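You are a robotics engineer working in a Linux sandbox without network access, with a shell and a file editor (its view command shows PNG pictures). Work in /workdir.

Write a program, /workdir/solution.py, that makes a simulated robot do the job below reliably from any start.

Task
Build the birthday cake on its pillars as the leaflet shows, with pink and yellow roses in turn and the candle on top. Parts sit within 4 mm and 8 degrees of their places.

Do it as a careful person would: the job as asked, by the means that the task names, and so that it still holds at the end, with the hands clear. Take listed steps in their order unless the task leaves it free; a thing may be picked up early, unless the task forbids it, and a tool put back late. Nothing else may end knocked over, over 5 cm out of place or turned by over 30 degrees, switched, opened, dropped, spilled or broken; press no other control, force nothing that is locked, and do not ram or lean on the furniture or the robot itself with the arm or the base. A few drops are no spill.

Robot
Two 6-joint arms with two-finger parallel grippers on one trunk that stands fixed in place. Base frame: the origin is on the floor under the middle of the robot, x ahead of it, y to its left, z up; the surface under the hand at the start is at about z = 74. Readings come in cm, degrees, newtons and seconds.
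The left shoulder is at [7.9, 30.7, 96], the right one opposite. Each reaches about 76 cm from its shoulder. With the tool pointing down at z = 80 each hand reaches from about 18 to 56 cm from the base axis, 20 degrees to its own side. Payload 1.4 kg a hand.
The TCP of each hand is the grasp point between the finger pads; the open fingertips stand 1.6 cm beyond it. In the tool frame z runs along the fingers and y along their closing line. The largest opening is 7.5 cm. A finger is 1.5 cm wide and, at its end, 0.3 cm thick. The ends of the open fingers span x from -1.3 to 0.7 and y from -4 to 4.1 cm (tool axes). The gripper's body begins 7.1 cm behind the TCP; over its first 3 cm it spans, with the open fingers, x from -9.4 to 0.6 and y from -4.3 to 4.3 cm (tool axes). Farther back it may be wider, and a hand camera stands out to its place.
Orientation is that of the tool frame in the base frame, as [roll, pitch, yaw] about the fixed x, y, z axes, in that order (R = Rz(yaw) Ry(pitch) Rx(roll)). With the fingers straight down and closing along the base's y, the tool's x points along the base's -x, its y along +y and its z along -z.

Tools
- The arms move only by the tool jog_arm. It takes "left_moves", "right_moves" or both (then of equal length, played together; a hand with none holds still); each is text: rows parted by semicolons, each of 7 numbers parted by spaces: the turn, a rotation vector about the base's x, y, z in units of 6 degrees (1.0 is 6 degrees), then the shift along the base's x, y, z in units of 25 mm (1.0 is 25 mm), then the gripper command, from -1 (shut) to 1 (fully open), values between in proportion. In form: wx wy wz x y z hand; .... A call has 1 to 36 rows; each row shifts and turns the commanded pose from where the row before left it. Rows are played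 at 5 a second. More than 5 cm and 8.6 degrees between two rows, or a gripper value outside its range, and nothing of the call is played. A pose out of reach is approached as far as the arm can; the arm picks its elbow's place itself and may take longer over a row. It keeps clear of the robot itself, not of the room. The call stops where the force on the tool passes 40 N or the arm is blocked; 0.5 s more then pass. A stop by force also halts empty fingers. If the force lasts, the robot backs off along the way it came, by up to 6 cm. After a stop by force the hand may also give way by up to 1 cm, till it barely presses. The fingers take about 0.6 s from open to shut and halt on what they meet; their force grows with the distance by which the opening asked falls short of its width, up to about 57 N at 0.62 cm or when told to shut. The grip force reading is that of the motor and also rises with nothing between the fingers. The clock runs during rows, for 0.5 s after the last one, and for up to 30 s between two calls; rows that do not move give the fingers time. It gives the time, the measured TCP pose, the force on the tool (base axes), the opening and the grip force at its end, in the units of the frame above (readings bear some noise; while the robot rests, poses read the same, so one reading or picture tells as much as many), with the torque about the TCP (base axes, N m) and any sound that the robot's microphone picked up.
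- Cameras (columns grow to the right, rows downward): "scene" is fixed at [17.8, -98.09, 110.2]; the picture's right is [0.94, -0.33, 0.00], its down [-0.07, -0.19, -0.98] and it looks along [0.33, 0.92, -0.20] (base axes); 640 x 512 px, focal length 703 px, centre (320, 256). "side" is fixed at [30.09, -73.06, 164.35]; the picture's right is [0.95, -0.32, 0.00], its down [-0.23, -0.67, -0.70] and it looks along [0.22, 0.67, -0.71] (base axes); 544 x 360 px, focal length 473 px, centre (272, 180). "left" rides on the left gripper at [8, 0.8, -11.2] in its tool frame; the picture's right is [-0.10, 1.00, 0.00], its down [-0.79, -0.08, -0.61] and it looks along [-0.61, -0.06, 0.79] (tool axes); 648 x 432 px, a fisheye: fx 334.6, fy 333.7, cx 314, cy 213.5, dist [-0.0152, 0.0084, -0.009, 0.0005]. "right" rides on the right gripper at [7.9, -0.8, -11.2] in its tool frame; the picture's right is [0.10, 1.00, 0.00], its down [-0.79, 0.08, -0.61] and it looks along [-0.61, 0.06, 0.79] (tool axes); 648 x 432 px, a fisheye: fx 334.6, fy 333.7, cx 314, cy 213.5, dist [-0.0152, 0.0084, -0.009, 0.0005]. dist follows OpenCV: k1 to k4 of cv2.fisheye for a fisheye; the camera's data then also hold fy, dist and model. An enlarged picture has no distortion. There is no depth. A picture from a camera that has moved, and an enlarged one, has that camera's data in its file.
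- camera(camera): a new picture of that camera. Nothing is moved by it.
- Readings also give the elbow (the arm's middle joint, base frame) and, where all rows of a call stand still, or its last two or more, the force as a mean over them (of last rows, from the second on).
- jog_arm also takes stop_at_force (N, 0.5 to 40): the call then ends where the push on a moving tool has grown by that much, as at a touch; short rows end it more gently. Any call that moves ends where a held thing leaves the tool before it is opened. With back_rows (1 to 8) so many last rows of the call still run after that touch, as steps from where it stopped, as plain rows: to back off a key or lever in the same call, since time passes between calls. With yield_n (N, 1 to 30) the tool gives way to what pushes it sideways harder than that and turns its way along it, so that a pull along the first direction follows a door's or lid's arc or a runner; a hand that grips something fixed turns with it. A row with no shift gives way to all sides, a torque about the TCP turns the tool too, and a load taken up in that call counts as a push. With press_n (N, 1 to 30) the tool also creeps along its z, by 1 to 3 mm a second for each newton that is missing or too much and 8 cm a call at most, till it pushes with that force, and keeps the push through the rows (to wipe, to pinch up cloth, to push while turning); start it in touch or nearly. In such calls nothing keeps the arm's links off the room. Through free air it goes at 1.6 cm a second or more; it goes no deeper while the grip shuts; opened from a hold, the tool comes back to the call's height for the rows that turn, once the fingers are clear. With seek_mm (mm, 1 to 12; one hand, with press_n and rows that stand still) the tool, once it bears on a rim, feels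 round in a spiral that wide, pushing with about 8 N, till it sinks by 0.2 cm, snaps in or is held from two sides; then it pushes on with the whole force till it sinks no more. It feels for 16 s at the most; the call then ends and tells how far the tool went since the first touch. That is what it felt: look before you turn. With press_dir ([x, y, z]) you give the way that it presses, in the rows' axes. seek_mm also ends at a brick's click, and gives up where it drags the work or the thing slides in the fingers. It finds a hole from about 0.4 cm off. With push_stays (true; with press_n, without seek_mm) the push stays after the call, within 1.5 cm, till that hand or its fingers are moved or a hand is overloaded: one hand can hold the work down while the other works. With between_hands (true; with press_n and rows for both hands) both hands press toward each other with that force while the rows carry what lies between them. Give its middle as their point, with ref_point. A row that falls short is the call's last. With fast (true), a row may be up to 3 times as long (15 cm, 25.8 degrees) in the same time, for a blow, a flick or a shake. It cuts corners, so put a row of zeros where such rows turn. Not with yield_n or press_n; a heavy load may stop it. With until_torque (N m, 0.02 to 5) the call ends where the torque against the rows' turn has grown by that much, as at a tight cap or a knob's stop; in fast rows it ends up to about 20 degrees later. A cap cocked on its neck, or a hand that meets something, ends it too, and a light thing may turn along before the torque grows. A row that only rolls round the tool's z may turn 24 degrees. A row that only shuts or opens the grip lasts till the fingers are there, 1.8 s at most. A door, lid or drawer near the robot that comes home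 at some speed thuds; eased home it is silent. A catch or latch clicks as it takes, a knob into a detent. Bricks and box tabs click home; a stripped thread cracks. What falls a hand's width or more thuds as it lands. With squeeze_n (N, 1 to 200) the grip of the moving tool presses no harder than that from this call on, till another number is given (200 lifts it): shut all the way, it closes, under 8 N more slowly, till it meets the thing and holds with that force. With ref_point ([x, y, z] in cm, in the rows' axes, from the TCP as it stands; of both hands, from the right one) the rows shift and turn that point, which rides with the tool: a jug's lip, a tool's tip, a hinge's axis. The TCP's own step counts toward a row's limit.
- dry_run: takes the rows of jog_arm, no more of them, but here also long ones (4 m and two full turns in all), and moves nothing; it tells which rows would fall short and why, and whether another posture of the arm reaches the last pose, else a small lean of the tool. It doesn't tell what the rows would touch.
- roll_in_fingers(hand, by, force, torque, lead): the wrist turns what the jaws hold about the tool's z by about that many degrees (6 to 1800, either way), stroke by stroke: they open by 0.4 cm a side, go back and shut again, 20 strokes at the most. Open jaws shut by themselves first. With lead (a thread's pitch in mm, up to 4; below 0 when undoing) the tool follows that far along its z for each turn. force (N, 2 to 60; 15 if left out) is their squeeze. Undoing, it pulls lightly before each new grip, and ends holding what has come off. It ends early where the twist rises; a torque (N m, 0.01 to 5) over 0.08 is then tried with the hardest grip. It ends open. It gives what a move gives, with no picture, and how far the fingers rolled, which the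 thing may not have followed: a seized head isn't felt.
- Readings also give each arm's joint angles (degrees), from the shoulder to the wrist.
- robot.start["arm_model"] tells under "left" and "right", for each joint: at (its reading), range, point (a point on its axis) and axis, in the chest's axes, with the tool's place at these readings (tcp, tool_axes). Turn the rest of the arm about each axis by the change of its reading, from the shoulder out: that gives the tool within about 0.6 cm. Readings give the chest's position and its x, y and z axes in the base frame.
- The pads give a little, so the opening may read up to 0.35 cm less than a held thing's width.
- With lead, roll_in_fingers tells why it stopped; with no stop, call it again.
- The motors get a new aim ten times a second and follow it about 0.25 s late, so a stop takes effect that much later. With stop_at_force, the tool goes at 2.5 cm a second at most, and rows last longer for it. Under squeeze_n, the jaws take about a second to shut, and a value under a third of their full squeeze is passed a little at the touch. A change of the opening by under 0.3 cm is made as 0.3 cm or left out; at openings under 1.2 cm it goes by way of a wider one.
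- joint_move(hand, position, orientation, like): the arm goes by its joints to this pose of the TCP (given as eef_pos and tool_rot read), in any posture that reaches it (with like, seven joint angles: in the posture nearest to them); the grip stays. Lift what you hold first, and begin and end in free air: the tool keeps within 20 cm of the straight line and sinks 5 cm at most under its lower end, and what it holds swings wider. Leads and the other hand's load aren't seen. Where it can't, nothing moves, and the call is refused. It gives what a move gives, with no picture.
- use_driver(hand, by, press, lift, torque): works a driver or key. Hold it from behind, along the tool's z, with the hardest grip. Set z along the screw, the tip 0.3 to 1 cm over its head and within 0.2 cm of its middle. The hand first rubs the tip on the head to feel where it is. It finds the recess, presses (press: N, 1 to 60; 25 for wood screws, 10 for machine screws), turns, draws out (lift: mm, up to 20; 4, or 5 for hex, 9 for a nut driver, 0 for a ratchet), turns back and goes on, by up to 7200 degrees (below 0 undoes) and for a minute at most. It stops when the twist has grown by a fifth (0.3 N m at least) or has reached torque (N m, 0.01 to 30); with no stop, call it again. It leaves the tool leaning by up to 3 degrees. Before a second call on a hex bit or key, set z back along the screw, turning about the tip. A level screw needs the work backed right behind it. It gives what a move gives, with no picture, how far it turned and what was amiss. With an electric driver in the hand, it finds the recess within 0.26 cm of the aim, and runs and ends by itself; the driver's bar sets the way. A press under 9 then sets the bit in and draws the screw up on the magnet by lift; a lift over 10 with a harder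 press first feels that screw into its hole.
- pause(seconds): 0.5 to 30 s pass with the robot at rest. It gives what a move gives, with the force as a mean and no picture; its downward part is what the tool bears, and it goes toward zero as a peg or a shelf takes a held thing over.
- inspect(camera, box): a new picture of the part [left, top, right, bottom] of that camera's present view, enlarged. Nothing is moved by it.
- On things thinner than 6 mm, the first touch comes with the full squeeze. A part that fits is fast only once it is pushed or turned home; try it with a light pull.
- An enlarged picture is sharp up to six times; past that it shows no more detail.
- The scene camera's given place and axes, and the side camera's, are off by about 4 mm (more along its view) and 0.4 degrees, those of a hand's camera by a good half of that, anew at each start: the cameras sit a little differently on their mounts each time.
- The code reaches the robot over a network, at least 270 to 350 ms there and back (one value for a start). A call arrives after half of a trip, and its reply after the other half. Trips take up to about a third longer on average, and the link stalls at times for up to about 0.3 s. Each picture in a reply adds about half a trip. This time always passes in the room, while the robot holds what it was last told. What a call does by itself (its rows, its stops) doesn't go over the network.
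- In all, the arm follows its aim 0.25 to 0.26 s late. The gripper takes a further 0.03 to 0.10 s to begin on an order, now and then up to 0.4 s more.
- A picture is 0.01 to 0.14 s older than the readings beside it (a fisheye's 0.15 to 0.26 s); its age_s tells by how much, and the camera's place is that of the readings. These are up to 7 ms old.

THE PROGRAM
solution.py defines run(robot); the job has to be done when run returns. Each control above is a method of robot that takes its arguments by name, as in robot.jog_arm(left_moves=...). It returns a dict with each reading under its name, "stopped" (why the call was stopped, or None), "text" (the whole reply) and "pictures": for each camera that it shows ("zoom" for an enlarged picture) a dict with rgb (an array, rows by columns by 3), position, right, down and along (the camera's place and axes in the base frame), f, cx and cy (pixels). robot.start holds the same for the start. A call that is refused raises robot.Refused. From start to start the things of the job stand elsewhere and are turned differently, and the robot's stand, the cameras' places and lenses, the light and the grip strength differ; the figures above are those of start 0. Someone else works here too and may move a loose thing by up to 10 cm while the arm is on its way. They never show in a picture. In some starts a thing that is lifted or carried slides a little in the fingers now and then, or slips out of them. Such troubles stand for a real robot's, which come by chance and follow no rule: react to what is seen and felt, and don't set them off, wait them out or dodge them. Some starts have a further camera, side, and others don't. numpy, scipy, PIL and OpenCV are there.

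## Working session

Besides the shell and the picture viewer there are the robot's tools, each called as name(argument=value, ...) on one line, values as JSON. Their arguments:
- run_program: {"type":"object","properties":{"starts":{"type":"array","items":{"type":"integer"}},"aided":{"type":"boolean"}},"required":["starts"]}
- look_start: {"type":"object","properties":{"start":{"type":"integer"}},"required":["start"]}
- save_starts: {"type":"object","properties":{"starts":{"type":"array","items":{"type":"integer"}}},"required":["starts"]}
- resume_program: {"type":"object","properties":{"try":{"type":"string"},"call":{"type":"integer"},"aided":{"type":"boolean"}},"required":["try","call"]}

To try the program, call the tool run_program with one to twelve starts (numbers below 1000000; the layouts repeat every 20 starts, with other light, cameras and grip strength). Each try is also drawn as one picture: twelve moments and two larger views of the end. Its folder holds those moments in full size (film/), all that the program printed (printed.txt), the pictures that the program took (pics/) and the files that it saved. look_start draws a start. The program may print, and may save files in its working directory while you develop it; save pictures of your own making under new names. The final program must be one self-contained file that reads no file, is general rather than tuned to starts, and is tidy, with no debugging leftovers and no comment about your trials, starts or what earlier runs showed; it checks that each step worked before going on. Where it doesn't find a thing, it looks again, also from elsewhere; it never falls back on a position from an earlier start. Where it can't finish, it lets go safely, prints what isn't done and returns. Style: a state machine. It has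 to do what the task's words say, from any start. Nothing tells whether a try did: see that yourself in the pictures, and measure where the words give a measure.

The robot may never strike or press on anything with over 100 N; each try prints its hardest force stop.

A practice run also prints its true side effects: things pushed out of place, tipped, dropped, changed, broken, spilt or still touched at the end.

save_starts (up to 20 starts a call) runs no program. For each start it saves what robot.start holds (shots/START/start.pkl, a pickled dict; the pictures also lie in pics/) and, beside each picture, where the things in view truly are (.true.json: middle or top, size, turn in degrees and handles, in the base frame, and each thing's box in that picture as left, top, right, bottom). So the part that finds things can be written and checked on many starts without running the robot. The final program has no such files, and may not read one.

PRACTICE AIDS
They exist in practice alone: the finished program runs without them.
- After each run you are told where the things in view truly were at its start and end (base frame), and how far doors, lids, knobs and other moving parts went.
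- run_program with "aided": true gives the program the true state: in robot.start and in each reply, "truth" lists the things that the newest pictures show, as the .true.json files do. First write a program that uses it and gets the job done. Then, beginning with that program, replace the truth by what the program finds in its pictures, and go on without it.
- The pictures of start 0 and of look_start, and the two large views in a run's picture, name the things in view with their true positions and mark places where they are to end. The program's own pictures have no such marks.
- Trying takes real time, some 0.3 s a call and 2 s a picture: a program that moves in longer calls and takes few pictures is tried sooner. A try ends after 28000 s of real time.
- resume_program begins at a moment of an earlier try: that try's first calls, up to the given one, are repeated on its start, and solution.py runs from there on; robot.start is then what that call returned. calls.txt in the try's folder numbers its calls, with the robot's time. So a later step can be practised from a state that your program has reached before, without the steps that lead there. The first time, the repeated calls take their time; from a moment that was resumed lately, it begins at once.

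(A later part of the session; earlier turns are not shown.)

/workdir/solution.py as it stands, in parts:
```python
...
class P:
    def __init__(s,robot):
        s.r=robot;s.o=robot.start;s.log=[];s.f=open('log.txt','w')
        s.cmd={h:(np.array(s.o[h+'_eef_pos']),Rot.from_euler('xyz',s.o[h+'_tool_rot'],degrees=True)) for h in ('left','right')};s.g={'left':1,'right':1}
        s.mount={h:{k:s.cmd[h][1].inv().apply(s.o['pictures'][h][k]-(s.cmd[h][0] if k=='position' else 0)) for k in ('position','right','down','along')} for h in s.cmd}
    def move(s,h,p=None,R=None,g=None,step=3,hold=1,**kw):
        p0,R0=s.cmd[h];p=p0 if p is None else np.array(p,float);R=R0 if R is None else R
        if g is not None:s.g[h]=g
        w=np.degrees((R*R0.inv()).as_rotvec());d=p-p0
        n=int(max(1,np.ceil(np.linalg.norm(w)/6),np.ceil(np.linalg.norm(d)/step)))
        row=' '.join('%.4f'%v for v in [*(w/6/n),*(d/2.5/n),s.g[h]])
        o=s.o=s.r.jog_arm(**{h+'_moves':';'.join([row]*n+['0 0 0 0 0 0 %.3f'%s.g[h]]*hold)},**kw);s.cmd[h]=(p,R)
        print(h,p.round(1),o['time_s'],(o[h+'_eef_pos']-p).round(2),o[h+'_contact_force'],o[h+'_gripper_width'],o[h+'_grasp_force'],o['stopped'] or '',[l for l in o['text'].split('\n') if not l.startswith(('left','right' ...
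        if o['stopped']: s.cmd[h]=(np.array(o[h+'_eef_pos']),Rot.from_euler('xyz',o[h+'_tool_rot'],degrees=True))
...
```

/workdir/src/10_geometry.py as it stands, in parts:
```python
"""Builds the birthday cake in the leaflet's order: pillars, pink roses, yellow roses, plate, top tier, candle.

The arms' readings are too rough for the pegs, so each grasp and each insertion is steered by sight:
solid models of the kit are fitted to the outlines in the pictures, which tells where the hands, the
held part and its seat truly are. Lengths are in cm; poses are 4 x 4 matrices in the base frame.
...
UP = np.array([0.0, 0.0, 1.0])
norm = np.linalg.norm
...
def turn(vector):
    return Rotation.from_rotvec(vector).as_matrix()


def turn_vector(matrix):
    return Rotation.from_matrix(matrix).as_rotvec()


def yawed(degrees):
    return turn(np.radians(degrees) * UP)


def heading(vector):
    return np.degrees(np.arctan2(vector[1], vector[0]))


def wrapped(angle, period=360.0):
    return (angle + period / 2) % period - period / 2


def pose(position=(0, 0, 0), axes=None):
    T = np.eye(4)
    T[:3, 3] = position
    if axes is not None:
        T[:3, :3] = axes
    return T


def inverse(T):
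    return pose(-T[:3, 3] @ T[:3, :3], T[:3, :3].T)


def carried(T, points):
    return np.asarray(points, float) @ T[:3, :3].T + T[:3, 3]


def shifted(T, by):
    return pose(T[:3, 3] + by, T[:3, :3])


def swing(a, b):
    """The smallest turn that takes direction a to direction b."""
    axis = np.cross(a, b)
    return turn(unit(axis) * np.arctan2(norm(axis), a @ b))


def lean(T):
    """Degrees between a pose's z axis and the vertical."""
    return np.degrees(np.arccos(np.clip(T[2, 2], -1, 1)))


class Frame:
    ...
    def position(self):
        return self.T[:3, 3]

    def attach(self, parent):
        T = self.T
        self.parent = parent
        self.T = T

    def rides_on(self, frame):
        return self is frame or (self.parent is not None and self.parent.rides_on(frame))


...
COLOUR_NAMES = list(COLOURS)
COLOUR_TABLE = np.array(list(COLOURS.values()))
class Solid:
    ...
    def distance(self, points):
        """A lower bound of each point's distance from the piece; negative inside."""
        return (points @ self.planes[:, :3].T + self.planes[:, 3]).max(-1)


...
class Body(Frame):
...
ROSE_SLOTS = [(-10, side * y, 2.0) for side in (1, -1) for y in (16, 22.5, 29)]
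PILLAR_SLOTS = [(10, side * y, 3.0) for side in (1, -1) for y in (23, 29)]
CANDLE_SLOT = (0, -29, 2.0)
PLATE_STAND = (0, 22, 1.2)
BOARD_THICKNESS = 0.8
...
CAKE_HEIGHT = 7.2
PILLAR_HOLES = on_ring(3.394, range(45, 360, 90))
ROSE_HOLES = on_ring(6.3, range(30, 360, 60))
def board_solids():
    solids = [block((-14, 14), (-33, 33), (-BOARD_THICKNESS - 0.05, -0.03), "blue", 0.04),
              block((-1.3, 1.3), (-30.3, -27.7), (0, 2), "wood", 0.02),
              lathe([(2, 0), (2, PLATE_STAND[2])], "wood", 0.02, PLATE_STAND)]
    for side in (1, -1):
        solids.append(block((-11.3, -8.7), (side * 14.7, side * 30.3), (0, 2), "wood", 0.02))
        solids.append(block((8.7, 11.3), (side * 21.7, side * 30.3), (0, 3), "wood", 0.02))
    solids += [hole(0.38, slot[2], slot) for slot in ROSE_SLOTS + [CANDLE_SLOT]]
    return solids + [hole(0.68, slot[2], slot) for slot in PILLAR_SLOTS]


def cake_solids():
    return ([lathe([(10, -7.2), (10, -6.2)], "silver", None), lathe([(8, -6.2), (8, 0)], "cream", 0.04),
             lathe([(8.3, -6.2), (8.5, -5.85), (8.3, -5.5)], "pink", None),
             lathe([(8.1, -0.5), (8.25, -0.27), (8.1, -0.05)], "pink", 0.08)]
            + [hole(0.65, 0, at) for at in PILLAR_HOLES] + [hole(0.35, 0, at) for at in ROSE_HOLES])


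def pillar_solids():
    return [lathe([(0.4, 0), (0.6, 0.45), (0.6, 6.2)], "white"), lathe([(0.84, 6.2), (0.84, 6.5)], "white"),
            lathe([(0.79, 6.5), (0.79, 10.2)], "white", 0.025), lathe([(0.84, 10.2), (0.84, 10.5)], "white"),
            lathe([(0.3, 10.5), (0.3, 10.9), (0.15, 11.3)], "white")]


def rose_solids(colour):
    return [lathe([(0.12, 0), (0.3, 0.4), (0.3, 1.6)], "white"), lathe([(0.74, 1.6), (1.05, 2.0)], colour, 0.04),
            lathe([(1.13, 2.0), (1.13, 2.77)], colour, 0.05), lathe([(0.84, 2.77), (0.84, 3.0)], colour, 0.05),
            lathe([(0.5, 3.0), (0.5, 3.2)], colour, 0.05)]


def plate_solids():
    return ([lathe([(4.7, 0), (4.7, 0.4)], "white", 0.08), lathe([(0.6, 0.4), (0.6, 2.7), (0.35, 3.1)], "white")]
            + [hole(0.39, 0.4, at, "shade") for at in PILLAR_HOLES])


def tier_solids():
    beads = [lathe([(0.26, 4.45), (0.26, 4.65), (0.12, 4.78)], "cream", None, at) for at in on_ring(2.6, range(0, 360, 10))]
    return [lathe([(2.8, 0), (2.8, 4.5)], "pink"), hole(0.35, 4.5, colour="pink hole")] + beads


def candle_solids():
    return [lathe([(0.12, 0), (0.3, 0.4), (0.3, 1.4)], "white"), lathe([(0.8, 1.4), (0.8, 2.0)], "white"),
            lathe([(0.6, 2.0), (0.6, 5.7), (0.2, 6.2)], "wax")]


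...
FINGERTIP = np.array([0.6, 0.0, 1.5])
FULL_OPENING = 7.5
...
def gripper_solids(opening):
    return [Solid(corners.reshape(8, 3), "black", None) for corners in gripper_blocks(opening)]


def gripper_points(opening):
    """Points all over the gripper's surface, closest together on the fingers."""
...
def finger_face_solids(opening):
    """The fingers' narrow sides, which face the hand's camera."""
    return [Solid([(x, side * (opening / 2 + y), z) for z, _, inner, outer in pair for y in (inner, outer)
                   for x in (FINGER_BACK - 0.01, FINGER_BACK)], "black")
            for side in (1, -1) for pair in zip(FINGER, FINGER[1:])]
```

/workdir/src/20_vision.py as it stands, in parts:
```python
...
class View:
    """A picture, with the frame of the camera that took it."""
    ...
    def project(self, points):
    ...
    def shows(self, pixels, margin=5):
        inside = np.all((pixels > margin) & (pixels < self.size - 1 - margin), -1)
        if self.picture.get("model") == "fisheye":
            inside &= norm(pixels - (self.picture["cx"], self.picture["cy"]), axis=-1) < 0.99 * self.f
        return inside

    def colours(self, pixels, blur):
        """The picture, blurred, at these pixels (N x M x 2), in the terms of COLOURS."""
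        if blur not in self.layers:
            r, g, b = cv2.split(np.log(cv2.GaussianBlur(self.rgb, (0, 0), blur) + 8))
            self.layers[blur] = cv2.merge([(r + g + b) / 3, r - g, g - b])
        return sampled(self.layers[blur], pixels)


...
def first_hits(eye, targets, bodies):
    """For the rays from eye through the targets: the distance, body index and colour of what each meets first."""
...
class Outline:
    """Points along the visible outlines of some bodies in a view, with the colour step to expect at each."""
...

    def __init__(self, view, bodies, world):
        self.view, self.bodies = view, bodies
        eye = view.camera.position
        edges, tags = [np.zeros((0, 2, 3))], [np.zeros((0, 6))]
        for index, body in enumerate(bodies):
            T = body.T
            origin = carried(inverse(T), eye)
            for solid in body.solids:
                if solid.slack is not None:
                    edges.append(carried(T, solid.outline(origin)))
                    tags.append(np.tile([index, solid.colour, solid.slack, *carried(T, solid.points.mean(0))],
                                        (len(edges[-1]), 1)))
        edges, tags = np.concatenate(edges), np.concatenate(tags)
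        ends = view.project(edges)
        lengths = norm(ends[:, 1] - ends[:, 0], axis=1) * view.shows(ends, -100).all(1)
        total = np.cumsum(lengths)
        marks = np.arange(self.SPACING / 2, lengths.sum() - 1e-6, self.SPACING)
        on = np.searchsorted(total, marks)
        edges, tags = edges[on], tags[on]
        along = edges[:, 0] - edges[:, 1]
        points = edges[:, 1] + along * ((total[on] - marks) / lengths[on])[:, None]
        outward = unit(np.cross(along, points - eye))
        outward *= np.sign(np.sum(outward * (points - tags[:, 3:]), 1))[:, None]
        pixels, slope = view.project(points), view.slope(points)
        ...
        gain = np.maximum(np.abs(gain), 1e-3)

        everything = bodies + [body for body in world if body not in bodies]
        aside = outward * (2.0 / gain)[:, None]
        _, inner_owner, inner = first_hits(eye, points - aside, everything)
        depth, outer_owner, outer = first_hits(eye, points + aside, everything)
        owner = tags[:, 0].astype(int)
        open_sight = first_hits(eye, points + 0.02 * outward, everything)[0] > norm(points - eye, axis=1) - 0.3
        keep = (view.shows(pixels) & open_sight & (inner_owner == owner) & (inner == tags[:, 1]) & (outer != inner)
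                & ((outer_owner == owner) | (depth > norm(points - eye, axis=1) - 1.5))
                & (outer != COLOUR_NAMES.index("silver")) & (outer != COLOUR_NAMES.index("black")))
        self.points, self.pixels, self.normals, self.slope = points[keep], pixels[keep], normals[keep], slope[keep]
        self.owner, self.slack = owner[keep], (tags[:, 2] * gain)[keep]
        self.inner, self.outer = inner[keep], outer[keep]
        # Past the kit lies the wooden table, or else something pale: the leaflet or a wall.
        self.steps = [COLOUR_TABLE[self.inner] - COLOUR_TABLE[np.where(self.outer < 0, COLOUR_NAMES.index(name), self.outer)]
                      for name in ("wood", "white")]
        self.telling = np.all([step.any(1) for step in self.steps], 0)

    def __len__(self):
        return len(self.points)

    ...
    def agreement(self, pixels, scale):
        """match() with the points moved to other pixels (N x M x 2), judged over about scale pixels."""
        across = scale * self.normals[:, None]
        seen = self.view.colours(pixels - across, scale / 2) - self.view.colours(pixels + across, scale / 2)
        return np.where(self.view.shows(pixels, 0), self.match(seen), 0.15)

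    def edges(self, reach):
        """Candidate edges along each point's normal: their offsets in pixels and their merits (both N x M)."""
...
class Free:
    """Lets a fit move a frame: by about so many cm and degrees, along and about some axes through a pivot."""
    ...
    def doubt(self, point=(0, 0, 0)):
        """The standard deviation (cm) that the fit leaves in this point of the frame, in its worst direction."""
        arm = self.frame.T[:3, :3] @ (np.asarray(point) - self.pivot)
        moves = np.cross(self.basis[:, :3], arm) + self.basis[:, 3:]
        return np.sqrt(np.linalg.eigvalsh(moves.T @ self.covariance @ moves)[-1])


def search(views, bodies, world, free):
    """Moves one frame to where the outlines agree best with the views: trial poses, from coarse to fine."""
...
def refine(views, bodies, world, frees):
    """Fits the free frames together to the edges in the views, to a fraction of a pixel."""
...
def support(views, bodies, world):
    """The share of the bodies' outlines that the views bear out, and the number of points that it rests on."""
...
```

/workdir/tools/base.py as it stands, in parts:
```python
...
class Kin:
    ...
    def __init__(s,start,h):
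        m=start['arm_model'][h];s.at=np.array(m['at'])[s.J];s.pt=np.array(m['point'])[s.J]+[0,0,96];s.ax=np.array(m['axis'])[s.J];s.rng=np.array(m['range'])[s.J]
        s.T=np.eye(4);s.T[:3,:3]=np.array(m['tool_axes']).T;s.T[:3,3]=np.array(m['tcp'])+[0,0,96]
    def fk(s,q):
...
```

```bash
cd /workdir; sed -i 's/-BOARD_THICKNESS - 0.05/-BOARD_THICKNESS - 0.1/' src/10_geometry.py; cat >> src/20_vision.py <<'E'


def sweep(views, body, world, poses, shifts, count=4):
    """Tries the body in each pose, moved by each shift; returns the likeliest few that differ, best first."""
    before, trials = body.T, []
    grain = np.sort(norm(shifts - shifts[0], axis=1))[min(1, len(shifts) - 1)]
    others = [other for other in world if not other.rides_on(body)]
    for T in poses:
        body.T = T
        scores = np.zeros(len(shifts))
        for outline in (Outline(view, [body], [], whole=len(shifts) > 1) for view in views):
            if len(outline):
                view = outline.view
                outline.thin(100)
                eye = view.camera.position
                scale = 3.0 * 2 ** np.clip(np.round(np.log2(grain * view.f / norm(T[:3, 3] - eye) / 5 + 1e-9)), 0, 3)
                score = outline.agreement(view.project(outline.points[:, None] + shifts), scale).mean(0)
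                if others:
                    middles = outline.points.mean(0) + shifts
                    score[first_hits(eye, middles, others)[0] < norm(middles - eye, axis=1) - 1] = 0.15
                scores += score
        trials += [(scores[i], shifted(T, shifts[i])) for i in np.argsort(-scores)[:10 * count]]
    body.T = before
    best = []
    for _, T in sorted(trials, key=lambda trial: -trial[0]):
        if all(norm(T[:3, 3] - B[:3, 3]) > 2.5 * grain or norm(T[:3, :3] - B[:3, :3]) > 0.6 for B in best):
            best.append(T)
            if len(best) == count:
                break
    return best


def grid(half_x, half_y, step):
    xs, ys = (np.arange(-(half // step), half // step + 1) * step for half in (half_x, half_y))
    return np.array(list(itertools.product(xs, ys, [0.0])))
E
python3 - <<'E'
s=open('/workdir/src/20_vision.py').read()
s=s.replace('''    def __init__(self, view, bodies, world):
        self.view, self.bodies''','''    def __init__(self, view, bodies, world, whole=False):
        """With whole, the points outside the picture are kept too."""
        self.view, self.bodies''')
s=s.replace('''        lengths = norm(ends[:, 1] - ends[:, 0], axis=1) * view.shows(ends, -100).all(1)
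''','''        lengths = norm(ends[:, 1] - ends[:, 0], axis=1) * view.shows(ends, -1000 if whole else -100).all(1)
''')
s=s.replace("keep = (view.shows(pixels) & open_sight & (inner_owner == owner) & (inner == tags[:, 1]) & (outer != inner)\n                &","keep = ((view.shows(pixels) | whole) & open_sight & (inner_owner == owner) & (inner == tags[:, 1])\n                & (outer != inner) &")
a=s.index("        self.points, self.pixels, self.normals, self.slope = points[keep]");b=s.index("    def __len__")
s=s[:a]+'''        self.points, self.pixels, self.normals, self.slope = points, pixels, normals, slope
        self.owner, self.slack, self.inner, self.outer = owner, tags[:, 2] * gain, inner, outer
        self.select(keep)

    def select(self, which):
        for name in ("points", "pixels", "normals", "slope", "owner", "slack", "inner", "outer"):
            setattr(self, name, getattr(self, name)[which])
        # Past the kit lies the wooden table, or else something pale: the leaflet or a wall.
        self.steps = [COLOUR_TABLE[self.inner] - COLOUR_TABLE[np.where(self.outer < 0, COLOUR_NAMES.index(name), self.outer)]
                      for name in ("wood", "white")]
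        self.telling = np.all([step.any(1) for step in self.steps], 0)

    def thin(self, most):
        self.select(slice(None, None, len(self) // most + 1))

'''+s[b:]
open('/workdir/src/20_vision.py','w').write(s)
E
cat > src/30_arms.py <<'E'


# ---------------------------------------------------------------- cameras and arms

def camera_pose(picture):
    axes = np.array([picture["right"], picture["down"], picture["along"]]).T
    return pose(picture["position"], Rotation.from_matrix(axes).as_matrix())


class Camera(Frame):
    def __init__(self, robot, name, hand=None):
        super().__init__(parent=hand)
        self.robot, self.name = robot, name
        self.T = camera_pose(robot.start["pictures"][name])
        self.first = View(robot.start["pictures"][name], self)

    def wide(self):
        return View(self.robot.camera(camera=self.name)["pictures"][self.name], self)

    def close(self, point, radius):
        """An enlarged view of what lies within about radius of the point."""
        size = self.first.size
        half = np.clip(radius * self.first.f / norm(point - self.position), size[0] / 12, size[1] / 2 - 1)
        middle = np.clip(self.first.project(point), half / 2, size - half / 2)
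        box = np.r_[np.maximum(middle - half, 0), np.minimum(middle + half, size)]
        return View(self.robot.inspect(camera=self.name, box=[int(v) for v in box])["pictures"]["zoom"], self)


def tool_axes(bearing, tilt):
    """The tool with level closing line, its fingers tilted out of the vertical toward the bearing."""
    return yawed(bearing) @ turn((0, -np.radians(tilt), 0)) @ np.diag([-1.0, 1.0, -1.0])


def tool_bearing(T):
    return heading(np.cross(T[:3, 1], UP))


class Arm:
    """One arm. hand is where its tool truly is: the reading, corrected by what the last look found."""

    JOINTS = [0, 1, 3, 4, 5, 6]

    def __init__(self, robot, name):
        self.robot, self.name = robot, name
        self.side = 1 if name == "left" else -1
        self.hand = Body(name + " hand", [])
        self.shift_error, self.turn_error = np.zeros(3), np.eye(3)
        self.opening, self.width = FULL_OPENING, -1.0
        self.take_readings(robot.start)
        self.command = self.reading
        self.camera = Camera(robot, name, self.hand)
        model = robot.start["arm_model"][name]
        chest = pose(robot.start["chest position"], np.array(robot.start["chest axes"]).T)
        self.zero, self.limits, points, axes = (np.array(model[key], float)[self.JOINTS]
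                                                for key in ("at", "range", "point", "axis"))
        self.joint_points, self.joint_axes = carried(chest, points), axes @ chest[:3, :3].T
        self.zero_tool = chest @ pose(model["tcp"], np.array(model["tool_axes"]).T)

    def take_readings(self, reply):
        def value(key):
            return np.array(reply[f"{self.name}_{key}"], float)

        self.reading = pose(value("eef_pos"), Rotation.from_euler("xyz", value("tool_rot"), degrees=True).as_matrix())
        self.force = value("contact_force")
        if abs(value("gripper_width") - self.width) > 0.05:
            self.hand.solids = gripper_solids(value("gripper_width"))
        self.width = float(value("gripper_width"))
        self.hand.T = pose(self.reading[:3, 3] + self.shift_error, self.reading[:3, :3] @ self.turn_error)

    def learn_error(self):
        self.shift_error = self.hand.position - self.reading[:3, 3]
        self.turn_error = self.reading[:3, :3].T @ self.hand.T[:3, :3]

    def jog(self, command, pace=2.5, rest=1, **options):
        """Moves the commanded pose in a straight line, pace cm a row. Returns why it stopped short, or None."""
        shift = command[:3, 3] - self.command[:3, 3]
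        spin = np.degrees(turn_vector(command[:3, :3] @ self.command[:3, :3].T))
        count = int(np.clip(np.ceil(max(norm(shift) / pace, norm(spin) / 5)), 1, 36 - rest))
        steps = [np.r_[spin / 6, shift / 2.5] / count] * count + [np.zeros(6)] * rest
        grip = 2 * self.opening / FULL_OPENING - 1
        rows = "; ".join(" ".join(f"{v:.5f}" for v in (*step, grip)) for step in steps)
        reply = self.robot.jog_arm(**{self.name + "_moves": rows}, **options)
        self.take_readings(reply)
        self.command = self.reading if reply["stopped"] else command
        return reply["stopped"]

    def go(self, goal, pace=2.5, **options):
        """Sends the hand to a true pose."""
        return self.jog(pose(goal[:3, 3] - self.shift_error, goal[:3, :3] @ self.turn_error.T), pace, **options)

    def trim(self, goal, within=0.06):
        """Works off what the joints' friction leaves between the hand and the goal."""
        for _ in range(5):
            miss = goal[:3, 3] - self.hand.position
            if norm(miss * (1, 1, 0.6)) < within or norm(miss) > 0.8 or norm(self.lag()) > 0.7:
                return
            self.jog(shifted(self.command, 0.8 * miss))

    def lag(self):
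        """How far the arm stays off its command, which is how hard it presses."""
        return self.reading[:3, 3] - self.command[:3, 3]

    def open(self, opening):
        self.opening = min(opening, FULL_OPENING)
        self.jog(self.command)

    def shut(self, squeeze):
        self.opening = 0.0
        self.jog(self.command, rest=3, squeeze_n=squeeze)

    def bearing_to(self, point):
        return heading(point - self.joint_points[0])

    def strain(self, goals):
        """For each tool pose, a cost that grows toward the joints' limits and is infinite out of reach."""
        angles = np.tile([20.0, 40, 75, 25, 90, 0], (len(goals), 1))
        for _ in range(25):
            R, p, axes, points = np.eye(3)[None], np.zeros((len(goals), 3)), [], []
            for point, axis, angle in zip(self.joint_points, self.joint_axes, np.radians(angles - self.zero).T):
                points.append(R @ point + p)
                R = R @ turn(angle[:, None] * axis)
                axes.append(R @ axis)
                p = points[-1] - R @ point
            tcp = R @ self.zero_tool[:3, 3] + p
            miss = np.c_[goals[:, :3, 3] - self.shift_error - tcp, 20 * turn_vector(
                goals[:, :3, :3] @ np.swapaxes(R @ self.zero_tool[:3, :3] @ self.turn_error, 1, 2))]
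            J = np.stack([np.c_[np.cross(a, tcp - q), 20 * a] for a, q in zip(axes, points)], 1)
            step = np.linalg.solve(J @ np.swapaxes(J, 1, 2) + np.eye(6), J @ miss[..., None])[..., 0]
            angles = np.clip(angles + np.clip(np.degrees(step), -20, 20), *self.limits.T)
        room = np.minimum(angles - self.limits[:, 0], self.limits[:, 1] - angles)
        cost = 3 * np.exp(-room / (5, 5, 15, 5, 5, 5)).sum(1)
        return np.where(norm(miss, axis=1) < 0.1, cost, np.inf)


def gaps(points, bodies):
    """For sets of points (K x N x 3), each set's distance from each body, up to 3 cm (K x bodies)."""
    found = np.full((len(points), len(bodies)), 3.0)
    sets = np.repeat(np.arange(len(points)), points.shape[1])
    points = points.reshape(-1, 3)
    for column, body in zip(found.T, bodies):
        corners = carried(body.T, np.vstack([solid.points for solid in body.solids]))
        near = np.flatnonzero(np.all((points > corners.min(0) - 3) & (points < corners.max(0) + 3), 1))
        local = carried(inverse(body.T), points[near])
        for solid in body.solids:
            close = norm(local - solid.centre, axis=1) < solid.radius + 3
            if solid.radius > 0.5 and close.any():
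                np.minimum.at(column, sets[near[close]], solid.distance(local[close]))
    return found


def placed_at(poses, points):
    return points @ np.swapaxes(poses[:, :3, :3], 1, 2) + poses[:, None, :3, 3]


def crowding(poses, points, bodies):
    """For each pose of some points, a cost that grows as they near the bodies, and steeply once they touch."""
    gap = gaps(placed_at(poses, points), bodies)
    return np.sum(np.exp(-np.maximum(gap, 0) / 0.4) + 0.1 * (3 - gap) / 3 + 10 * np.maximum(-gap, 0), 1)
E
cat > src/40_task.py <<'E'


# ---------------------------------------------------------------- the kit

# width: where it is gripped. tip: the fingertips' height over its foot, and how far they reach past its axis.
# sinks: how far it travels into its seat. symmetry: the turn (degrees) after which it fits again, 0 if round.
Kind = namedtuple("Kind", "solids width tip squeeze sinks symmetry")
KINDS = {
    "pillar": Kind(pillar_solids(), 1.6, (7.2, 0.5), 20, 6.2, 0),
    "pink rose": Kind(rose_solids("rose"), 2.3, (1.8, -0.15), 10, 1.6, 0),
    "yellow rose": Kind(rose_solids("yellow"), 2.3, (1.8, -0.15), 10, 1.6, 0),
    "plate": Kind(plate_solids(), 1.2, (0.75, 0.3), 25, 0.8, 90),
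    "top tier": Kind(tier_solids(), 5.6, (1.7, 0.3), 5, 2.7, 0),
    "candle": Kind(candle_solids(), 1.2, (2.8, 0.4), 10, 1.4, 0),
}
TILTS = (35, 40, 45)


class Part(Body):
    def __init__(self, name, T):
        super().__init__(name, KINDS[name].solids, T)
        self.kind = KINDS[name]
        self.points = np.vstack([solid.points for solid in self.solids if solid.radius > 0.5])
        self.height = self.points[:, 2].max()


class Step:
    """One part's place: on which body, and where its foot goes in that body's frame."""

    def __init__(self, name, base, foot):
        self.name, self.base, self.foot = name, base, foot
        self.part, self.tries = None, 0


def leaflet_steps():
    """The cake's frame faces away from the robot, as in the leaflet's view from above."""
    far_first = sorted(PILLAR_HOLES, key=lambda at: -round(at[0], 2))
    return ([Step("pillar", "cake", (*at, -6.2)) for at in far_first]
            + [Step("pink rose", "cake", (*at, -1.6)) for at in ROSE_HOLES[0::2]]
            + [Step("yellow rose", "cake", (*at, -1.6)) for at in ROSE_HOLES[5::-2]]
            + [Step("plate", "cake", (0, 0, 4.3)), Step("top tier", "plate", (0, 0, 0.4)),
               Step("candle", "top tier", (0, 0, 3.1))])


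class Trouble(Exception):
    """A step did not work out."""


def standing(body, cm, degrees=0.0, sway=0.0):
    """The freedom of a thing that stands on something: it may slide, turn and perhaps sway."""
    return Free(body, (cm, cm, 0.02), (sway, sway, degrees))


class Scene:
    """What is where, as far as the cameras have shown."""

    def __init__(self, robot):
        self.arms = [Arm(robot, "left"), Arm(robot, "right")]
        self.fixed = [Camera(robot, name) for name in ("scene", "side") if name in robot.start["pictures"]]
        self.board, self.cake = Body("board", board_solids()), Body("cake", cake_solids())
        self.things = []

    @property
    def world(self):
        return self.things + [arm.hand for arm in self.arms]

    def named(self, name):
        return [thing for thing in self.things if thing.name == name]

    def resting(self):
        return [thing for thing in self.things if not any(thing.rides_on(arm.hand) for arm in self.arms)]

    def on_board(self, point, yaw=0):
        return self.board.T @ pose(point, yawed(yaw))

    def fit(self, views, body, free):
        search(views, [body], self.world, free)
        refine(views, [body], self.world, [free])
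        return support(views, [body], self.world)

    def fit_best(self, views, body, poses, freedom):
        """Fits the body from each of the poses and leaves it in the best. Returns the share of it that is seen."""
        results = [(0.0, body.T)]
        for T in poses:
            body.T = T
            share, count = self.fit(views, body, freedom())
            results.append((share * count / (count + 5), body.T))
        share, body.T = max(results, key=lambda result: result[0])
        return share

    def calibrate(self, arm, views):
        """Finds how the hand's camera sits on its mount, from the fingers in its pictures."""
        fingers = Body("fingers", finger_face_solids(arm.opening), parent=arm.hand)
        free = Free(arm.camera, 0.25, 0.2)
        search(views, [fingers], [], free)
        refine(views, [fingers], [], [free])

    def locate_hand(self, arm, views):
        """Finds where the hand truly is, from the resting things in its camera's views."""
        guess, results = arm.hand.T, []
        for cm, degrees in ((0.3, 1.0), (0.6, 3.0), (1.2, 5.0)):
            arm.hand.T = guess
            free = Free(arm.hand, cm, degrees)
            search(views[:1], self.resting(), self.world, free)
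            refine(views, self.resting(), self.world, [free])
            results.append((support(views, self.resting(), self.world)[0], arm.hand.T))
            if results[-1][0] > 0.75:
                break
        share, arm.hand.T = max(results, key=lambda result: result[0])
        if share < 0.3:
            arm.hand.T = guess
            raise Trouble(f"the {arm.name} camera does not show the board")
        arm.learn_error()

    def look(self, arm, point=None, radius=None):
        """Takes a wide view with the hand's camera, and a close one of a point; locates the hand by them."""
        views = [arm.camera.wide()] + ([] if point is None else [arm.camera.close(point, radius)])
        self.locate_hand(arm, views)
        return views

    def find_board(self, views, table):
        """Seeks the board around the bluest patch of the table within the arms' reach."""
        spots = grid(35, 60, 1.0) + (50, 0, table + BOARD_THICKNESS)
        pixels = views[0].project(spots)
        warmth = np.where(views[0].shows(pixels), views[0].colours(pixels[:, None], 1.5)[:, 0, 1:].sum(1), np.inf)
        blue = spots[warmth < np.percentile(warmth, 2) + 0.12]
        poses = [pose(blue.mean(0), yawed(yaw)) for yaw in range(0, 360, 6)]
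        likely = sweep(views, self.board, [], poses, grid(12, 12, 1.5), 6)
        return self.fit_best(views, self.board, likely, lambda: Free(self.board, (1.5, 1.5, 0.7), (0.3, 0.3, 3)))

    def find_standing(self, views, body, heights, period):
        """Seeks an upright thing all over the board and around it, then its turn. Returns the share seen."""
        likely = sweep(views, body, self.world, [self.on_board(z * UP) for z in heights], grid(24, 42, 1.0))
        if period:
            self.fit_best(views, body, likely, lambda: standing(body, 0.8))
            turned = [pose(body.position, self.on_board(UP, yaw)[:3, :3]) for yaw in np.arange(-period / 2, period / 2, 3)]
            likely = sweep(views, body, [], turned, np.zeros((1, 3)), 3)
        return self.fit_best(views, body, likely, lambda: standing(body, 0.6, 3 * bool(period)))

    def find_in_slot(self, views, slot, names, depth):
        """The part that stands in one of the board's holders, or None."""
        found = []
        for name in names:
            part = Part(name, self.on_board(np.subtract(slot, depth * UP)))
            found.append((self.fit_best(views, part, [part.T], lambda: standing(part, 0.08, sway=1)), part))
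        share, part = max(found, key=lambda result: result[0])
        return part if share > 0.4 else None

    def missing(self, views):
        """The resting things that the views should show, but do not."""
        seen = [(thing, *support(views, [thing], self.world)) for thing in self.resting()]
        return [thing for thing, share, count in seen if count > 25 and share < 0.3]


# ---------------------------------------------------------------- the job

class Job:
    """The state machine: each state is a method that returns the next state."""

    TABLE = 74.0

    def __init__(self, robot):
        self.scene = Scene(robot)
        self.steps = leaflet_steps()
        self.step = self.part = self.arm = self.grasp = None
        self.bearing = self.spread = 0.0

    def run(self):
        state = self.survey
        while state is not None:
            state = state()

    # ------------------------------------------------------------ planning

    @property
    def watcher(self):
        return next(arm for arm in self.scene.arms if arm is not self.arm)

    def obstacles(self, part=None):
        return [thing for thing in self.scene.resting() if thing is not part]

    def seat(self, step):
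        base = self.scene.named(step.base)[0]
        return pose(carried(base.T, step.foot), self.scene.cake.T[:3, :3])

    def plan(self, part, arm):
        """The cheapest way for the arm to take the upright part to the seat: cost, and the hand in the part's frame."""
        kind, seat = part.kind, self.seat(self.step)
        points = gripper_points(min(kind.width + 0.7, FULL_OPENING))
        asides = np.arange(-60, 61, 5.0)

        def holds(T, bearings, tilt):
            axes = np.array([tool_axes(bearing, tilt) for bearing in bearings])
            tips = [T[:3, 3] + kind.tip[0] * T[:3, 2] + kind.tip[1] * yawed(bearing)[:, 0] for bearing in bearings]
            hands = np.array([pose(tip - R @ FINGERTIP, R) for tip, R in zip(tips, axes)])
            raised = np.array([shifted(hand, (kind.sinks + 2) * UP) for hand in hands])
            return hands, (arm.strain(hands) + arm.strain(raised) + crowding(hands, points, self.obstacles(part))
                           + 0.1 * (wrapped(bearings - arm.bearing_to(T[:3, 3])) / 45) ** 2)

        options = []
        for tilt in TILTS:
            bearings = arm.bearing_to(part.position) + asides
            hands, cost = holds(part.T, bearings, tilt)
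            natural = arm.bearing_to(seat[:3, 3])
            if kind.symmetry:
                owed = heading(seat[:3, 0]) - heading(part.T[:3, 0])
                cost = cost + holds(seat, natural + wrapped(bearings + owed - natural, kind.symmetry), tilt)[1]
            else:
                cost = cost + holds(seat, natural + asides, tilt)[1].min()
            options.append((cost.min() + 0.03 * tilt, inverse(part.T) @ hands[cost.argmin()]))
        return min(options, key=lambda option: option[0])

    def hand_over_seat(self, bearing, height):
        """The hand's pose that holds the part upright at a height over its seat."""
        hand, part, seat = self.arm.hand.T, self.part.T, self.seat(self.step)
        R = swing(part[:3, 2], UP)
        yaw = wrapped(bearing - tool_bearing(R @ hand[:3, :3]))
        if self.part.kind.symmetry:
            yaw += wrapped(heading(seat[:3, 0]) - heading(R @ part[:3, 0]) - yaw, self.part.kind.symmetry)
        return pose(seat[:3, 3] + height * UP, yawed(yaw) @ R @ part[:3, :3]) @ inverse(self.part.local)

    def choose_bearing(self):
        """From where the hand best comes to the seat, with the part as it now lies in the fingers."""
        arm, kind = self.arm, self.part.kind
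        asides = np.arange(-70, 71, 2.5)
        bearings = arm.bearing_to(self.seat(self.step)[:3, 3]) + asides
        low, high = (np.array([self.hand_over_seat(bearing, z) for bearing in bearings]) for z in (0, kind.sinks + 2))
        points = gripper_points(min(kind.width + 0.7, FULL_OPENING))
        cost = arm.strain(low) + arm.strain(high) + crowding(low, points, self.obstacles()) + 0.1 * (asides / 45) ** 2
        return tool_bearing(low[cost.argmin()]), cost.min()

    # ------------------------------------------------------------ moves

    def travel(self, arm, goal):
        """Goes up, across and down to the goal, no higher than is needed to clear everything."""
        start, points = arm.hand.T, gripper_points(max(arm.width, arm.opening))
        if self.part is not None and self.part.rides_on(arm.hand):
            points = np.vstack([points, carried(self.part.local, self.part.points)])
        spin = turn_vector(goal[:3, :3] @ start[:3, :3].T)
        shares = np.linspace(0, 1, int(norm(goal[:3, 3] - start[:3, 3]) + 15 * norm(spin)) + 2)
        line = [pose(start[:3, 3] + s * (goal[:3, 3] - start[:3, 3]), turn(s * spin) @ start[:3, :3]) for s in shares]
        lowest, highest = sorted((start[2, 3], goal[2, 3]))
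        for floor in np.r_[lowest, np.arange(highest, highest + 25, 1.0)]:
            path = np.array([shifted(T, max(floor - T[2, 3], 0) * UP) for T in line])
            if gaps(placed_at(path, points), self.obstacles()).min() > 1.2:
                break
        for T in (path[0], path[-1], goal):
            if norm(T - arm.hand.T) > 0.5 or T is goal:
                stopped = arm.go(T)
                if stopped:
                    raise Trouble(f"the {arm.name} arm stopped on its way: {stopped}")

    def watch(self, arm, height=0.0):
        """Takes the hand to where its camera sees the cake from the arm's own side."""
        bearing = -arm.side * 65
        goal = pose(self.scene.cake.position - 17 * yawed(bearing)[:, 0] + (13 + 0.6 * height) * UP,
                    tool_axes(bearing, 35 + 0.8 * height))
        while not np.isfinite(arm.strain(goal[None])[0]) and goal[0, 3] > 25:
            goal = shifted(goal, (-2, 0, 0))
        if norm(goal - arm.hand.T) > 1:
            self.travel(arm, goal)
        if arm.opening < FULL_OPENING:
            arm.open(FULL_OPENING)

    def in_fingers(self, scale=1.0):
        """The freedom of the held part: it slides and pivots between the pads, but hardly across them."""
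        kind = self.part.kind
        axis, across = self.part.T[:3, 2], self.arm.hand.T[:3, 1]
        return Free(self.part, np.multiply((0.25, 0.08, 0.25), scale), np.multiply((1.5, 4, 3 * bool(kind.symmetry)), scale),
                    (0, 0, kind.tip[0] + 0.8), np.array([np.cross(across, axis), across, axis]).T)

    def measure(self):
        """Finds the held part and its seat together, in the views of both hands."""
        scene, part = self.scene, self.part
        target = part.position + UP
        views = scene.look(self.arm, target, 7) + [self.watcher.camera.close(target, 9.5)]
        scene.locate_hand(self.watcher, views[2:])
        held = self.in_fingers()
        search(views[1:], [part], scene.world, held)
        frees = [held, standing(scene.cake, 0.1, 0.5)] + [Free(arm.hand, 0.3, 1) for arm in scene.arms]
        if self.step.base != "cake":
            frees.append(Free(scene.named(self.step.base)[0], 0.1, 0.3))
        refine(views, scene.things, scene.world, frees)
        for arm in scene.arms:
            arm.learn_error()
        if support(views, [part], scene.world)[0] < 0.4:
            raise Trouble(f"the {part.name} is not seen in the fingers")
        return views

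    # ------------------------------------------------------------ states

    def survey(self):
        """Finds the board, calibrates the cameras against it, and finds the things on it."""
        scene = self.scene
        if scene.find_board([scene.fixed[0].first], self.TABLE) < 0.4:
            raise Trouble("the board is not seen")
        scene.board.T = pose(scene.board.position, yawed(heading(scene.board.T[:3, 0])))
        scene.things = [scene.board]
        for arm in scene.arms:
            arm.go(pose(scene.board.position + (-20, arm.side * 26, 24), tool_axes(-arm.side * 20, 20)), 3.5)
        views = [camera.wide() for camera in scene.fixed + [arm.camera for arm in scene.arms]]
        frees = [Free(camera, 0.6, 0.5) for camera in scene.fixed] + [Free(arm.hand, 0.5, 3) for arm in scene.arms]
        for arm, view in zip(scene.arms, views[-2:]):
            scene.calibrate(arm, [arm.camera.first, view])
        for view, free in zip(views, frees):
            search([view], [scene.board], scene.world, free)
        refine(views, [scene.board], scene.world, frees + [Free(scene.board, 2, (0, 0, 3))])
        for body, heights, period in ((scene.cake, [CAKE_HEIGHT], 180), (Part("top tier", pose()), [0], 0),
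                                      (Part("plate", pose()), [PLATE_STAND[2], 0], 90)):
            if scene.find_standing(views, body, heights, period) > 0.4:
                scene.things.append(body)
        for slots, names, depth in ((PILLAR_SLOTS, ["pillar"], 3.0), (ROSE_SLOTS, ["pink rose", "yellow rose"], 1.6),
                                    ([CANDLE_SLOT], ["candle"], 1.4)):
            scene.things += filter(None, (scene.find_in_slot(views, slot, names, depth) for slot in slots))
        for arm in scene.arms:
            arm.learn_error()
        return self.choose

    def choose(self):
        """Takes the leaflet's next open step, and picks a part, an arm and a grasp for it."""
        self.step = next((step for step in self.steps if step.part is None), None)
        if self.step is None:
            return self.finish
        self.step.tries += 1
        spare = [part for part in self.scene.named(self.step.name) if all(part is not step.part for step in self.steps)]
        seat = self.seat(self.step)[:3, 3]
        options = []
        for part in spare:
            arm = max(self.scene.arms, key=lambda arm: arm.side * (part.position[1] + seat[1]))
            cost, grasp = self.plan(part, arm)
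            options.append((cost + 0.2 * norm(part.position - seat) + 5 * (arm.side * (seat[1] - self.scene.cake.position[1]) < -1), part, arm, grasp))
        cost, self.part, self.arm, self.grasp = min(options, key=lambda option: option[0])
        return self.approach

    def approach(self):
        """Brings the open fingers around the part, looking again from above it and from beside it."""
        scene, arm, part = self.scene, self.arm, self.part
        self.watch(self.watcher, max(self.seat(self.step)[2, 3] - scene.cake.position[2], 0))
        arm.opening = min(part.kind.width + 2.4, FULL_OPENING)
        height = part.height - part.kind.tip[0] + 1.5
        self.travel(arm, shifted(part.T @ self.grasp, height * UP))
        for _ in range(5):
            views = scene.look(arm)
            share, _ = scene.fit(views, part, standing(part, 0.15, 2 * bool(part.kind.symmetry), 1 if part.name == "pillar" else 0))
            if share < 0.35:
                raise Trouble(f"the {part.name} is not where it was")
            goal = part.T @ self.grasp
            goal[:3, :3] = swing(part.T[:3, 2], UP) @ goal[:3, :3]
            if norm(goal[:3, 3] - arm.hand.position) < 0.12:
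                break
            if height:
                arm.go(shifted(goal, 0.15 * UP), 1.0)
                height = 0
            else:
                arm.trim(goal)
        return self.grip

    def grip(self):
        """Shuts the fingers, lifts the part clear of its holder and finds how it lies in them."""
        scene, arm, part = self.scene, self.arm, self.part
        arm.shut(part.kind.squeeze)
        if abs(arm.width - part.kind.width + 0.15) > 0.4:
            raise Trouble(f"the fingers missed the {part.name}")
        part.attach(arm.hand)
        part.local[1, 3] -= carried(part.local, (0, 0, part.kind.tip[0] + 0.8))[1]
        arm.jog(shifted(arm.command, (4.5 if part.name == "pillar" else 3.2) * UP), 0.8)
        views = scene.look(arm, part.position + 2 * UP, 6)
        if scene.fit(views, part, self.in_fingers())[0] < 0.4:
            raise Trouble(f"the {part.name} is not seen in the fingers")
        return self.carry

    def carry(self):
        self.bearing, _ = self.choose_bearing()
        self.travel(self.arm, self.hand_over_seat(self.bearing, self.part.kind.sinks + 1.4))
        return self.align

    def align(self):
        """Steers the part until it hangs upright just over its seat."""
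        for attempt in range(6):
            self.measure()
            goal = self.hand_over_seat(self.bearing, self.part.kind.sinks + 0.35)
            off = self.part.position - self.seat(self.step)[:3, 3]
            if attempt and norm(off[:2]) < 0.08 and lean(self.part.T) < 1.5:
                return self.insert
            self.arm.jog(pose(self.arm.command[:3, 3] + goal[:3, 3] - self.arm.hand.position,
                              goal[:3, :3] @ self.arm.hand.T[:3, :3].T @ self.arm.command[:3, :3]), 0.5)
            self.arm.trim(goal)
        return self.insert

    def insert(self):
        """Lowers the part in short moves, and ends at the first resistance."""
        arm, seat = self.arm, self.seat(self.step)[:3, 3]
        for _ in range(20):
            height = self.part.position[2] - seat[2]
            if height < 0.05 or arm.lag()[2] > 0.5:
                break
            stride = min(height + 0.05, 0.4 if height > self.part.kind.sinks - 0.5 else 1.2)
            aside = np.clip(0.5 * (seat - self.part.position), -0.05, 0.05) * (1, 1, 0)
            arm.jog(shifted(arm.command, aside - stride * UP), 0.25)
        if self.part.position[2] - seat[2] > 0.4:
            raise Trouble(f"the {self.part.name} does not go in")
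        return self.release

    def release(self):
        arm, part = self.arm, self.part
        arm.open(part.kind.width + 0.7)
        part.attach(self.scene.named(self.step.base)[0])
        part.T = pose(self.seat(self.step)[:3, 3], swing(part.T[:3, 2], UP) @ part.T[:3, :3])
        arm.jog(shifted(arm.command, (part.height - part.kind.tip[0] + 1.5) * UP), 0.8)
        return self.check

    def check(self):
        scene, part = self.scene, self.part
        views = scene.look(self.arm) + [self.watcher.camera.close(carried(part.T, part.kind.tip[0] * UP), 9.5)]
        scene.locate_hand(self.watcher, views[1:])
        share, _ = scene.fit(views, part, Free(part, 0.2, (2, 2, 2 * bool(part.kind.symmetry)), part.kind.tip[0] * UP))
        if share < 0.4 or norm(part.position - self.seat(self.step)[:3, 3]) > 0.3:
            raise Trouble(f"the {part.name} does not sit in its place")
        self.step.part = part
        return self.choose

    def finish(self):
        for arm in self.scene.arms:
            self.travel(arm, pose(self.scene.board.position + (-20, arm.side * 26, 24), tool_axes(-arm.side * 20, 20)))


def run(robot):
    Job(robot).run()
E
cat > src/90_dev.py <<'E'


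# ---- development hooks (never part of the final file)
import pickle, time, traceback
_LOG = open("log.txt", "w"); _N = [0]; _TRUTH = []; _T = [0]; _CALL = [0]
np.set_printoptions(suppress=True, linewidth=200, precision=2)
def log(*a): print(*a, file=_LOG, flush=True)
def overlay(view, bodies, world, k=1.0):
    im = cv2.resize(view.rgb.astype(np.uint8), None, fx=k, fy=k, interpolation=cv2.INTER_CUBIC)
    o = Outline(view, bodies, world)
    if len(o):
        off, m = o.edges(8); ok = np.any((m > .2) & (np.abs(off) < 1.2 + 1.5 * o.slack[:, None]), 1)
        for p, g in zip(o.pixels, ok): cv2.circle(im, tuple(np.round(((p + .5) * k - .5) * 16).astype(int).tolist()), 16, (0, 255, 0) if g else (255, 0, 0), -1, cv2.LINE_AA, 4)
    return im[::-1, ::-1] if view.camera.parent is not None else im
class Spy:
    def __init__(s, r): s._r = r; s.start = r.start; s.Refused = r.Refused; s._f = open("replies.pkl", "wb"); s._keep("start", {}, r.start)
    def _keep(s, name, kw, o):
        o = dict(o); o["pictures"] = {k: dict(v, rgb=cv2.imencode(".png", v["rgb"], [cv2.IMWRITE_PNG_COMPRESSION, 1])[1]) for k, v in o.get("pictures", {}).items()}
        pickle.dump((name, kw, o), s._f); s._f.flush()
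    def __getattr__(s, name):
        def f(**kw):
            _CALL[0] += 1
            o = getattr(s._r, name)(**kw)
            if o.get("truth"): _TRUTH[:] = o["truth"] + _TRUTH[:25]
            if name == "jog_arm": _TRUTH[:] = []
            _T[0] = o.get("time_s", _T[0])
            if name == "jog_arm":
                extra = [l for l in o["text"].split("\n") if not l.startswith(("left", "right", "chest", "time"))]
                if extra: log("      !! text", extra)
            s._keep(name, kw, o)
            return o
        return f
def wrap(cls, name, after=None, before=None):
    old = getattr(cls, name)
    def new(self, *a, **k):
        if before: before(self, *a, **k)
        r = old(self, *a, **k)
        if after: after(self, r, *a, **k)
        return r
    new.__name__ = name
    setattr(cls, name, new)
def truth_of(part):
    mid = carried(part.T, getattr(part, "height", -7.2) / 2 * UP)
    c = [t for t in _TRUTH if part.name.split()[-1] == t["name"].split()[-1]]
    if not c: return ""
    t = min(c, key=lambda t: norm(mid - t["centre"])); return f"est-true {mid - t['centre']} tilt {t['tilt']} yaw {t['yaw']}"
def snap(tag, views, scene):
    _N[0] += 1
    ims = [overlay(v, scene.things, scene.world) for v in views]; h = max(i.shape[0] for i in ims)
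    cv2.imwrite(f"o{_N[0]:03d}_{tag}.jpg", np.hstack([np.pad(i, ((0, h - i.shape[0]), (0, 0), (0, 0))) for i in ims])[..., ::-1], [cv2.IMWRITE_JPEG_QUALITY, 88]); return f"o{_N[0]:03d}"
wrap(Arm, "jog", lambda s, r, c, *a, **k: log(f"      jog#{_CALL[0]} {s.name[0]} hand {s.hand.position} lag {s.reading[:3, 3] - c[:3, 3]} F {s.force} w {s.width}", r or ""))
wrap(Scene, "locate_hand", lambda s, r, arm, views: log(f"    hand {arm.name[0]} err {arm.shift_error} {np.degrees(turn_vector(arm.turn_error))} sup %.2f %d" % support(views, s.resting(), s.world)))
_DEPTH = [0]
def _fit(s, r, views, body, free):
    if not _DEPTH[0]: log(f"    fit {body.name} {body.position} lean {lean(body.T):.1f} sup %.2f %d" % r, f"doubt {free.doubt():.3f}", truth_of(body), snap("fit", views, s))
wrap(Scene, "fit", _fit)
def _fb(s, r, views, body, poses, fr):
    _DEPTH[0] -= 1; log(f"    best {body.name} {body.position} yaw {heading(body.T[:3, 0]):.1f} lean {lean(body.T):.1f} share {r:.2f}", truth_of(body))
wrap(Scene, "fit_best", _fb, lambda *a: _DEPTH.__setitem__(0, _DEPTH[0] + 1))
def _meas(s, views):
    log(f"    measure off {s.part.position - s.seat(s.step)[:3, 3]} lean {lean(s.part.T):.1f} yaw {heading(s.part.T[:3, 0]):.1f} local {s.part.local[:3, 3]} cake {s.scene.cake.position} {heading(s.scene.cake.T[:3, 0]):.1f}", ["%.2f/%d" % support([v], [s.part], s.scene.world) for v in views], truth_of(s.part), snap("measure", views, s.scene))
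wrap(Job, "measure", _meas)
_src = open(__file__).read() if "__file__" in globals() else ""
for _name in STATES:
    wrap(Job, _name, None, lambda s, n=_name: log(f"{n.upper()} t={_T[0]} call={_CALL[0]} cpu={time.process_time():.0f}", *([s.step.name, np.round(s.step.foot, 1), s.arm.name, "bearing %.0f tilt %.0f" % (tool_bearing(s.arm.hand.T), 180 - lean(s.arm.hand.T))] if s.arm and s.step else [])))
_old_init = Trouble.__init__
def _ti(self, *a): _old_init(self, *a); log("!! TROUBLE", *a)
Trouble.__init__ = _ti
def run(robot):
    job = Job(Spy(robot))
    try: job.run()
    except Exception:
        log(traceback.format_exc()); print(traceback.format_exc()[-300:])
        snap("crash", [c.wide() for c in job.scene.fixed[:1] + [a.camera for a in job.scene.arms]], job.scene)
E
cat > tools/build.sh <<'E'
#!/bin/bash
# usage: build.sh [final]
cd /workdir
cat src/[1-8]*.py > solution.py
if [ "$1" != final ]; then
  echo "STATES = $(sed -n '/-- states/,$p' src/*_task.py | grep -oP '^    def \K\w+' | python3 -c 'import sys;print(sys.stdin.read().split())')" >> solution.py
  cat src/90_dev.py >> solution.py
  [ -n "$1" ] && cat "$1" >> solution.py
fi
python3 -m py_compile solution.py; wc -l solution.py
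E
chmod +x tools/build.sh; sed -i '/^_src = /d' src/90_dev.py; tools/build.sh; df -h /workdir | tail -1
```

```text
1232 solution.py
/dev/vda        252G  1.8G   80G   3% /
```

run_program(starts=[1], aided=true)

```text
start 1: the program ran to its end; ended at 378 s after 253 calls; force stops 0; side effects: cake board is still touched; picture: runs/006_start1/film.png
truly, at the start (base frame, cm): cake pillar middle [65.3, 23.0, 80.4], turned -90.0 degrees; cake pillar middle [65.3, 29.0, 80.4], turned -90.0 degrees; cake pillar middle [65.3, -29.0, 80.4], turned -90.0 degrees; cake pillar middle [65.3, -23.0, 80.4], turned -90.0 degrees; pink sugar rose middle [45.3, 16.0, 76.8], turned -90.0 degrees; yellow sugar rose middle [45.3, 22.5, 76.8], turned -90.0 degrees; pink sugar rose middle [45.3, -22.5, 76.8], turned -90.0 degrees; yellow sugar rose middle [45.3, -16.0, 76.8], turned -90.0 degrees; pink sugar rose middle [45.3, 29.0, 76.8], turned -90.0 degrees; yellow sugar rose middle [45.3, -29.0, 76.8], turned -90.0 degrees; tier plate middle [55.3, 22.0, 77.5], turned -90.0 degrees; pink top tier middle [55.3, -19.0, 77.0], turned -90.0 degrees; blue candle middle [55.3, -29.0, 78.5], turned -90.0 degrees; iced cake middle [53.3, 0.0, 78.4], turned -90.0 degrees; blue work board middle [55.3, 0.0, 75.9], turned -90.0 degrees
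truly, at the end (base frame, cm): cake pillar middle [55.7, 2.4, 81.6], turned -122.0 degrees; cake pillar middle [50.9, 2.4, 81.6], turned -111.0 degrees; cake pillar middle [50.9, -2.4, 81.6], turned -69.0 degrees; cake pillar middle [55.7, -2.4, 81.6], turned -60.0 degrees; pink sugar rose middle [58.8, 3.1, 82.0], turned -106.0 degrees; yellow sugar rose middle [45.3, 22.5, 76.8], turned -90.0 degrees; pink sugar rose middle [45.3, -22.5, 76.8], turned -90.0 degrees; yellow sugar rose middle [45.3, -16.0, 76.8], turned -90.0 degrees; pink sugar rose middle [45.3, 29.0, 76.8], turned -90.0 degrees; yellow sugar rose middle [45.3, -29.0, 76.8], turned -90.0 degrees; tier plate middle [55.3, 22.0, 77.5], turned -90.0 degrees; pink top tier middle [55.3, -19.0, 77.0], turned -90.0 degrees; blue candle middle [55.3, -29.0, 78.5], turned -90.0 degrees; iced cake middle [53.3, 0.0, 78.4], turned -90.0 degrees; blue work board middle [55.3, 0.0, 75.9], turned -90.0 degrees; cake leaflet middle [80.9, 5.8, 87.3], turned -91.0 degrees
n()
         ~~~~~~~^^
  File "solution.py", line 901, in run
    state = state()
  File "solution.py", line 1196, in new
    r = old(self, *a, **k)
  File "solution.py", line 1093, in grip
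    raise Trouble(f"the fingers missed the {part.name}")
<run_path>.Trouble: the fingers missed the pink rose
```

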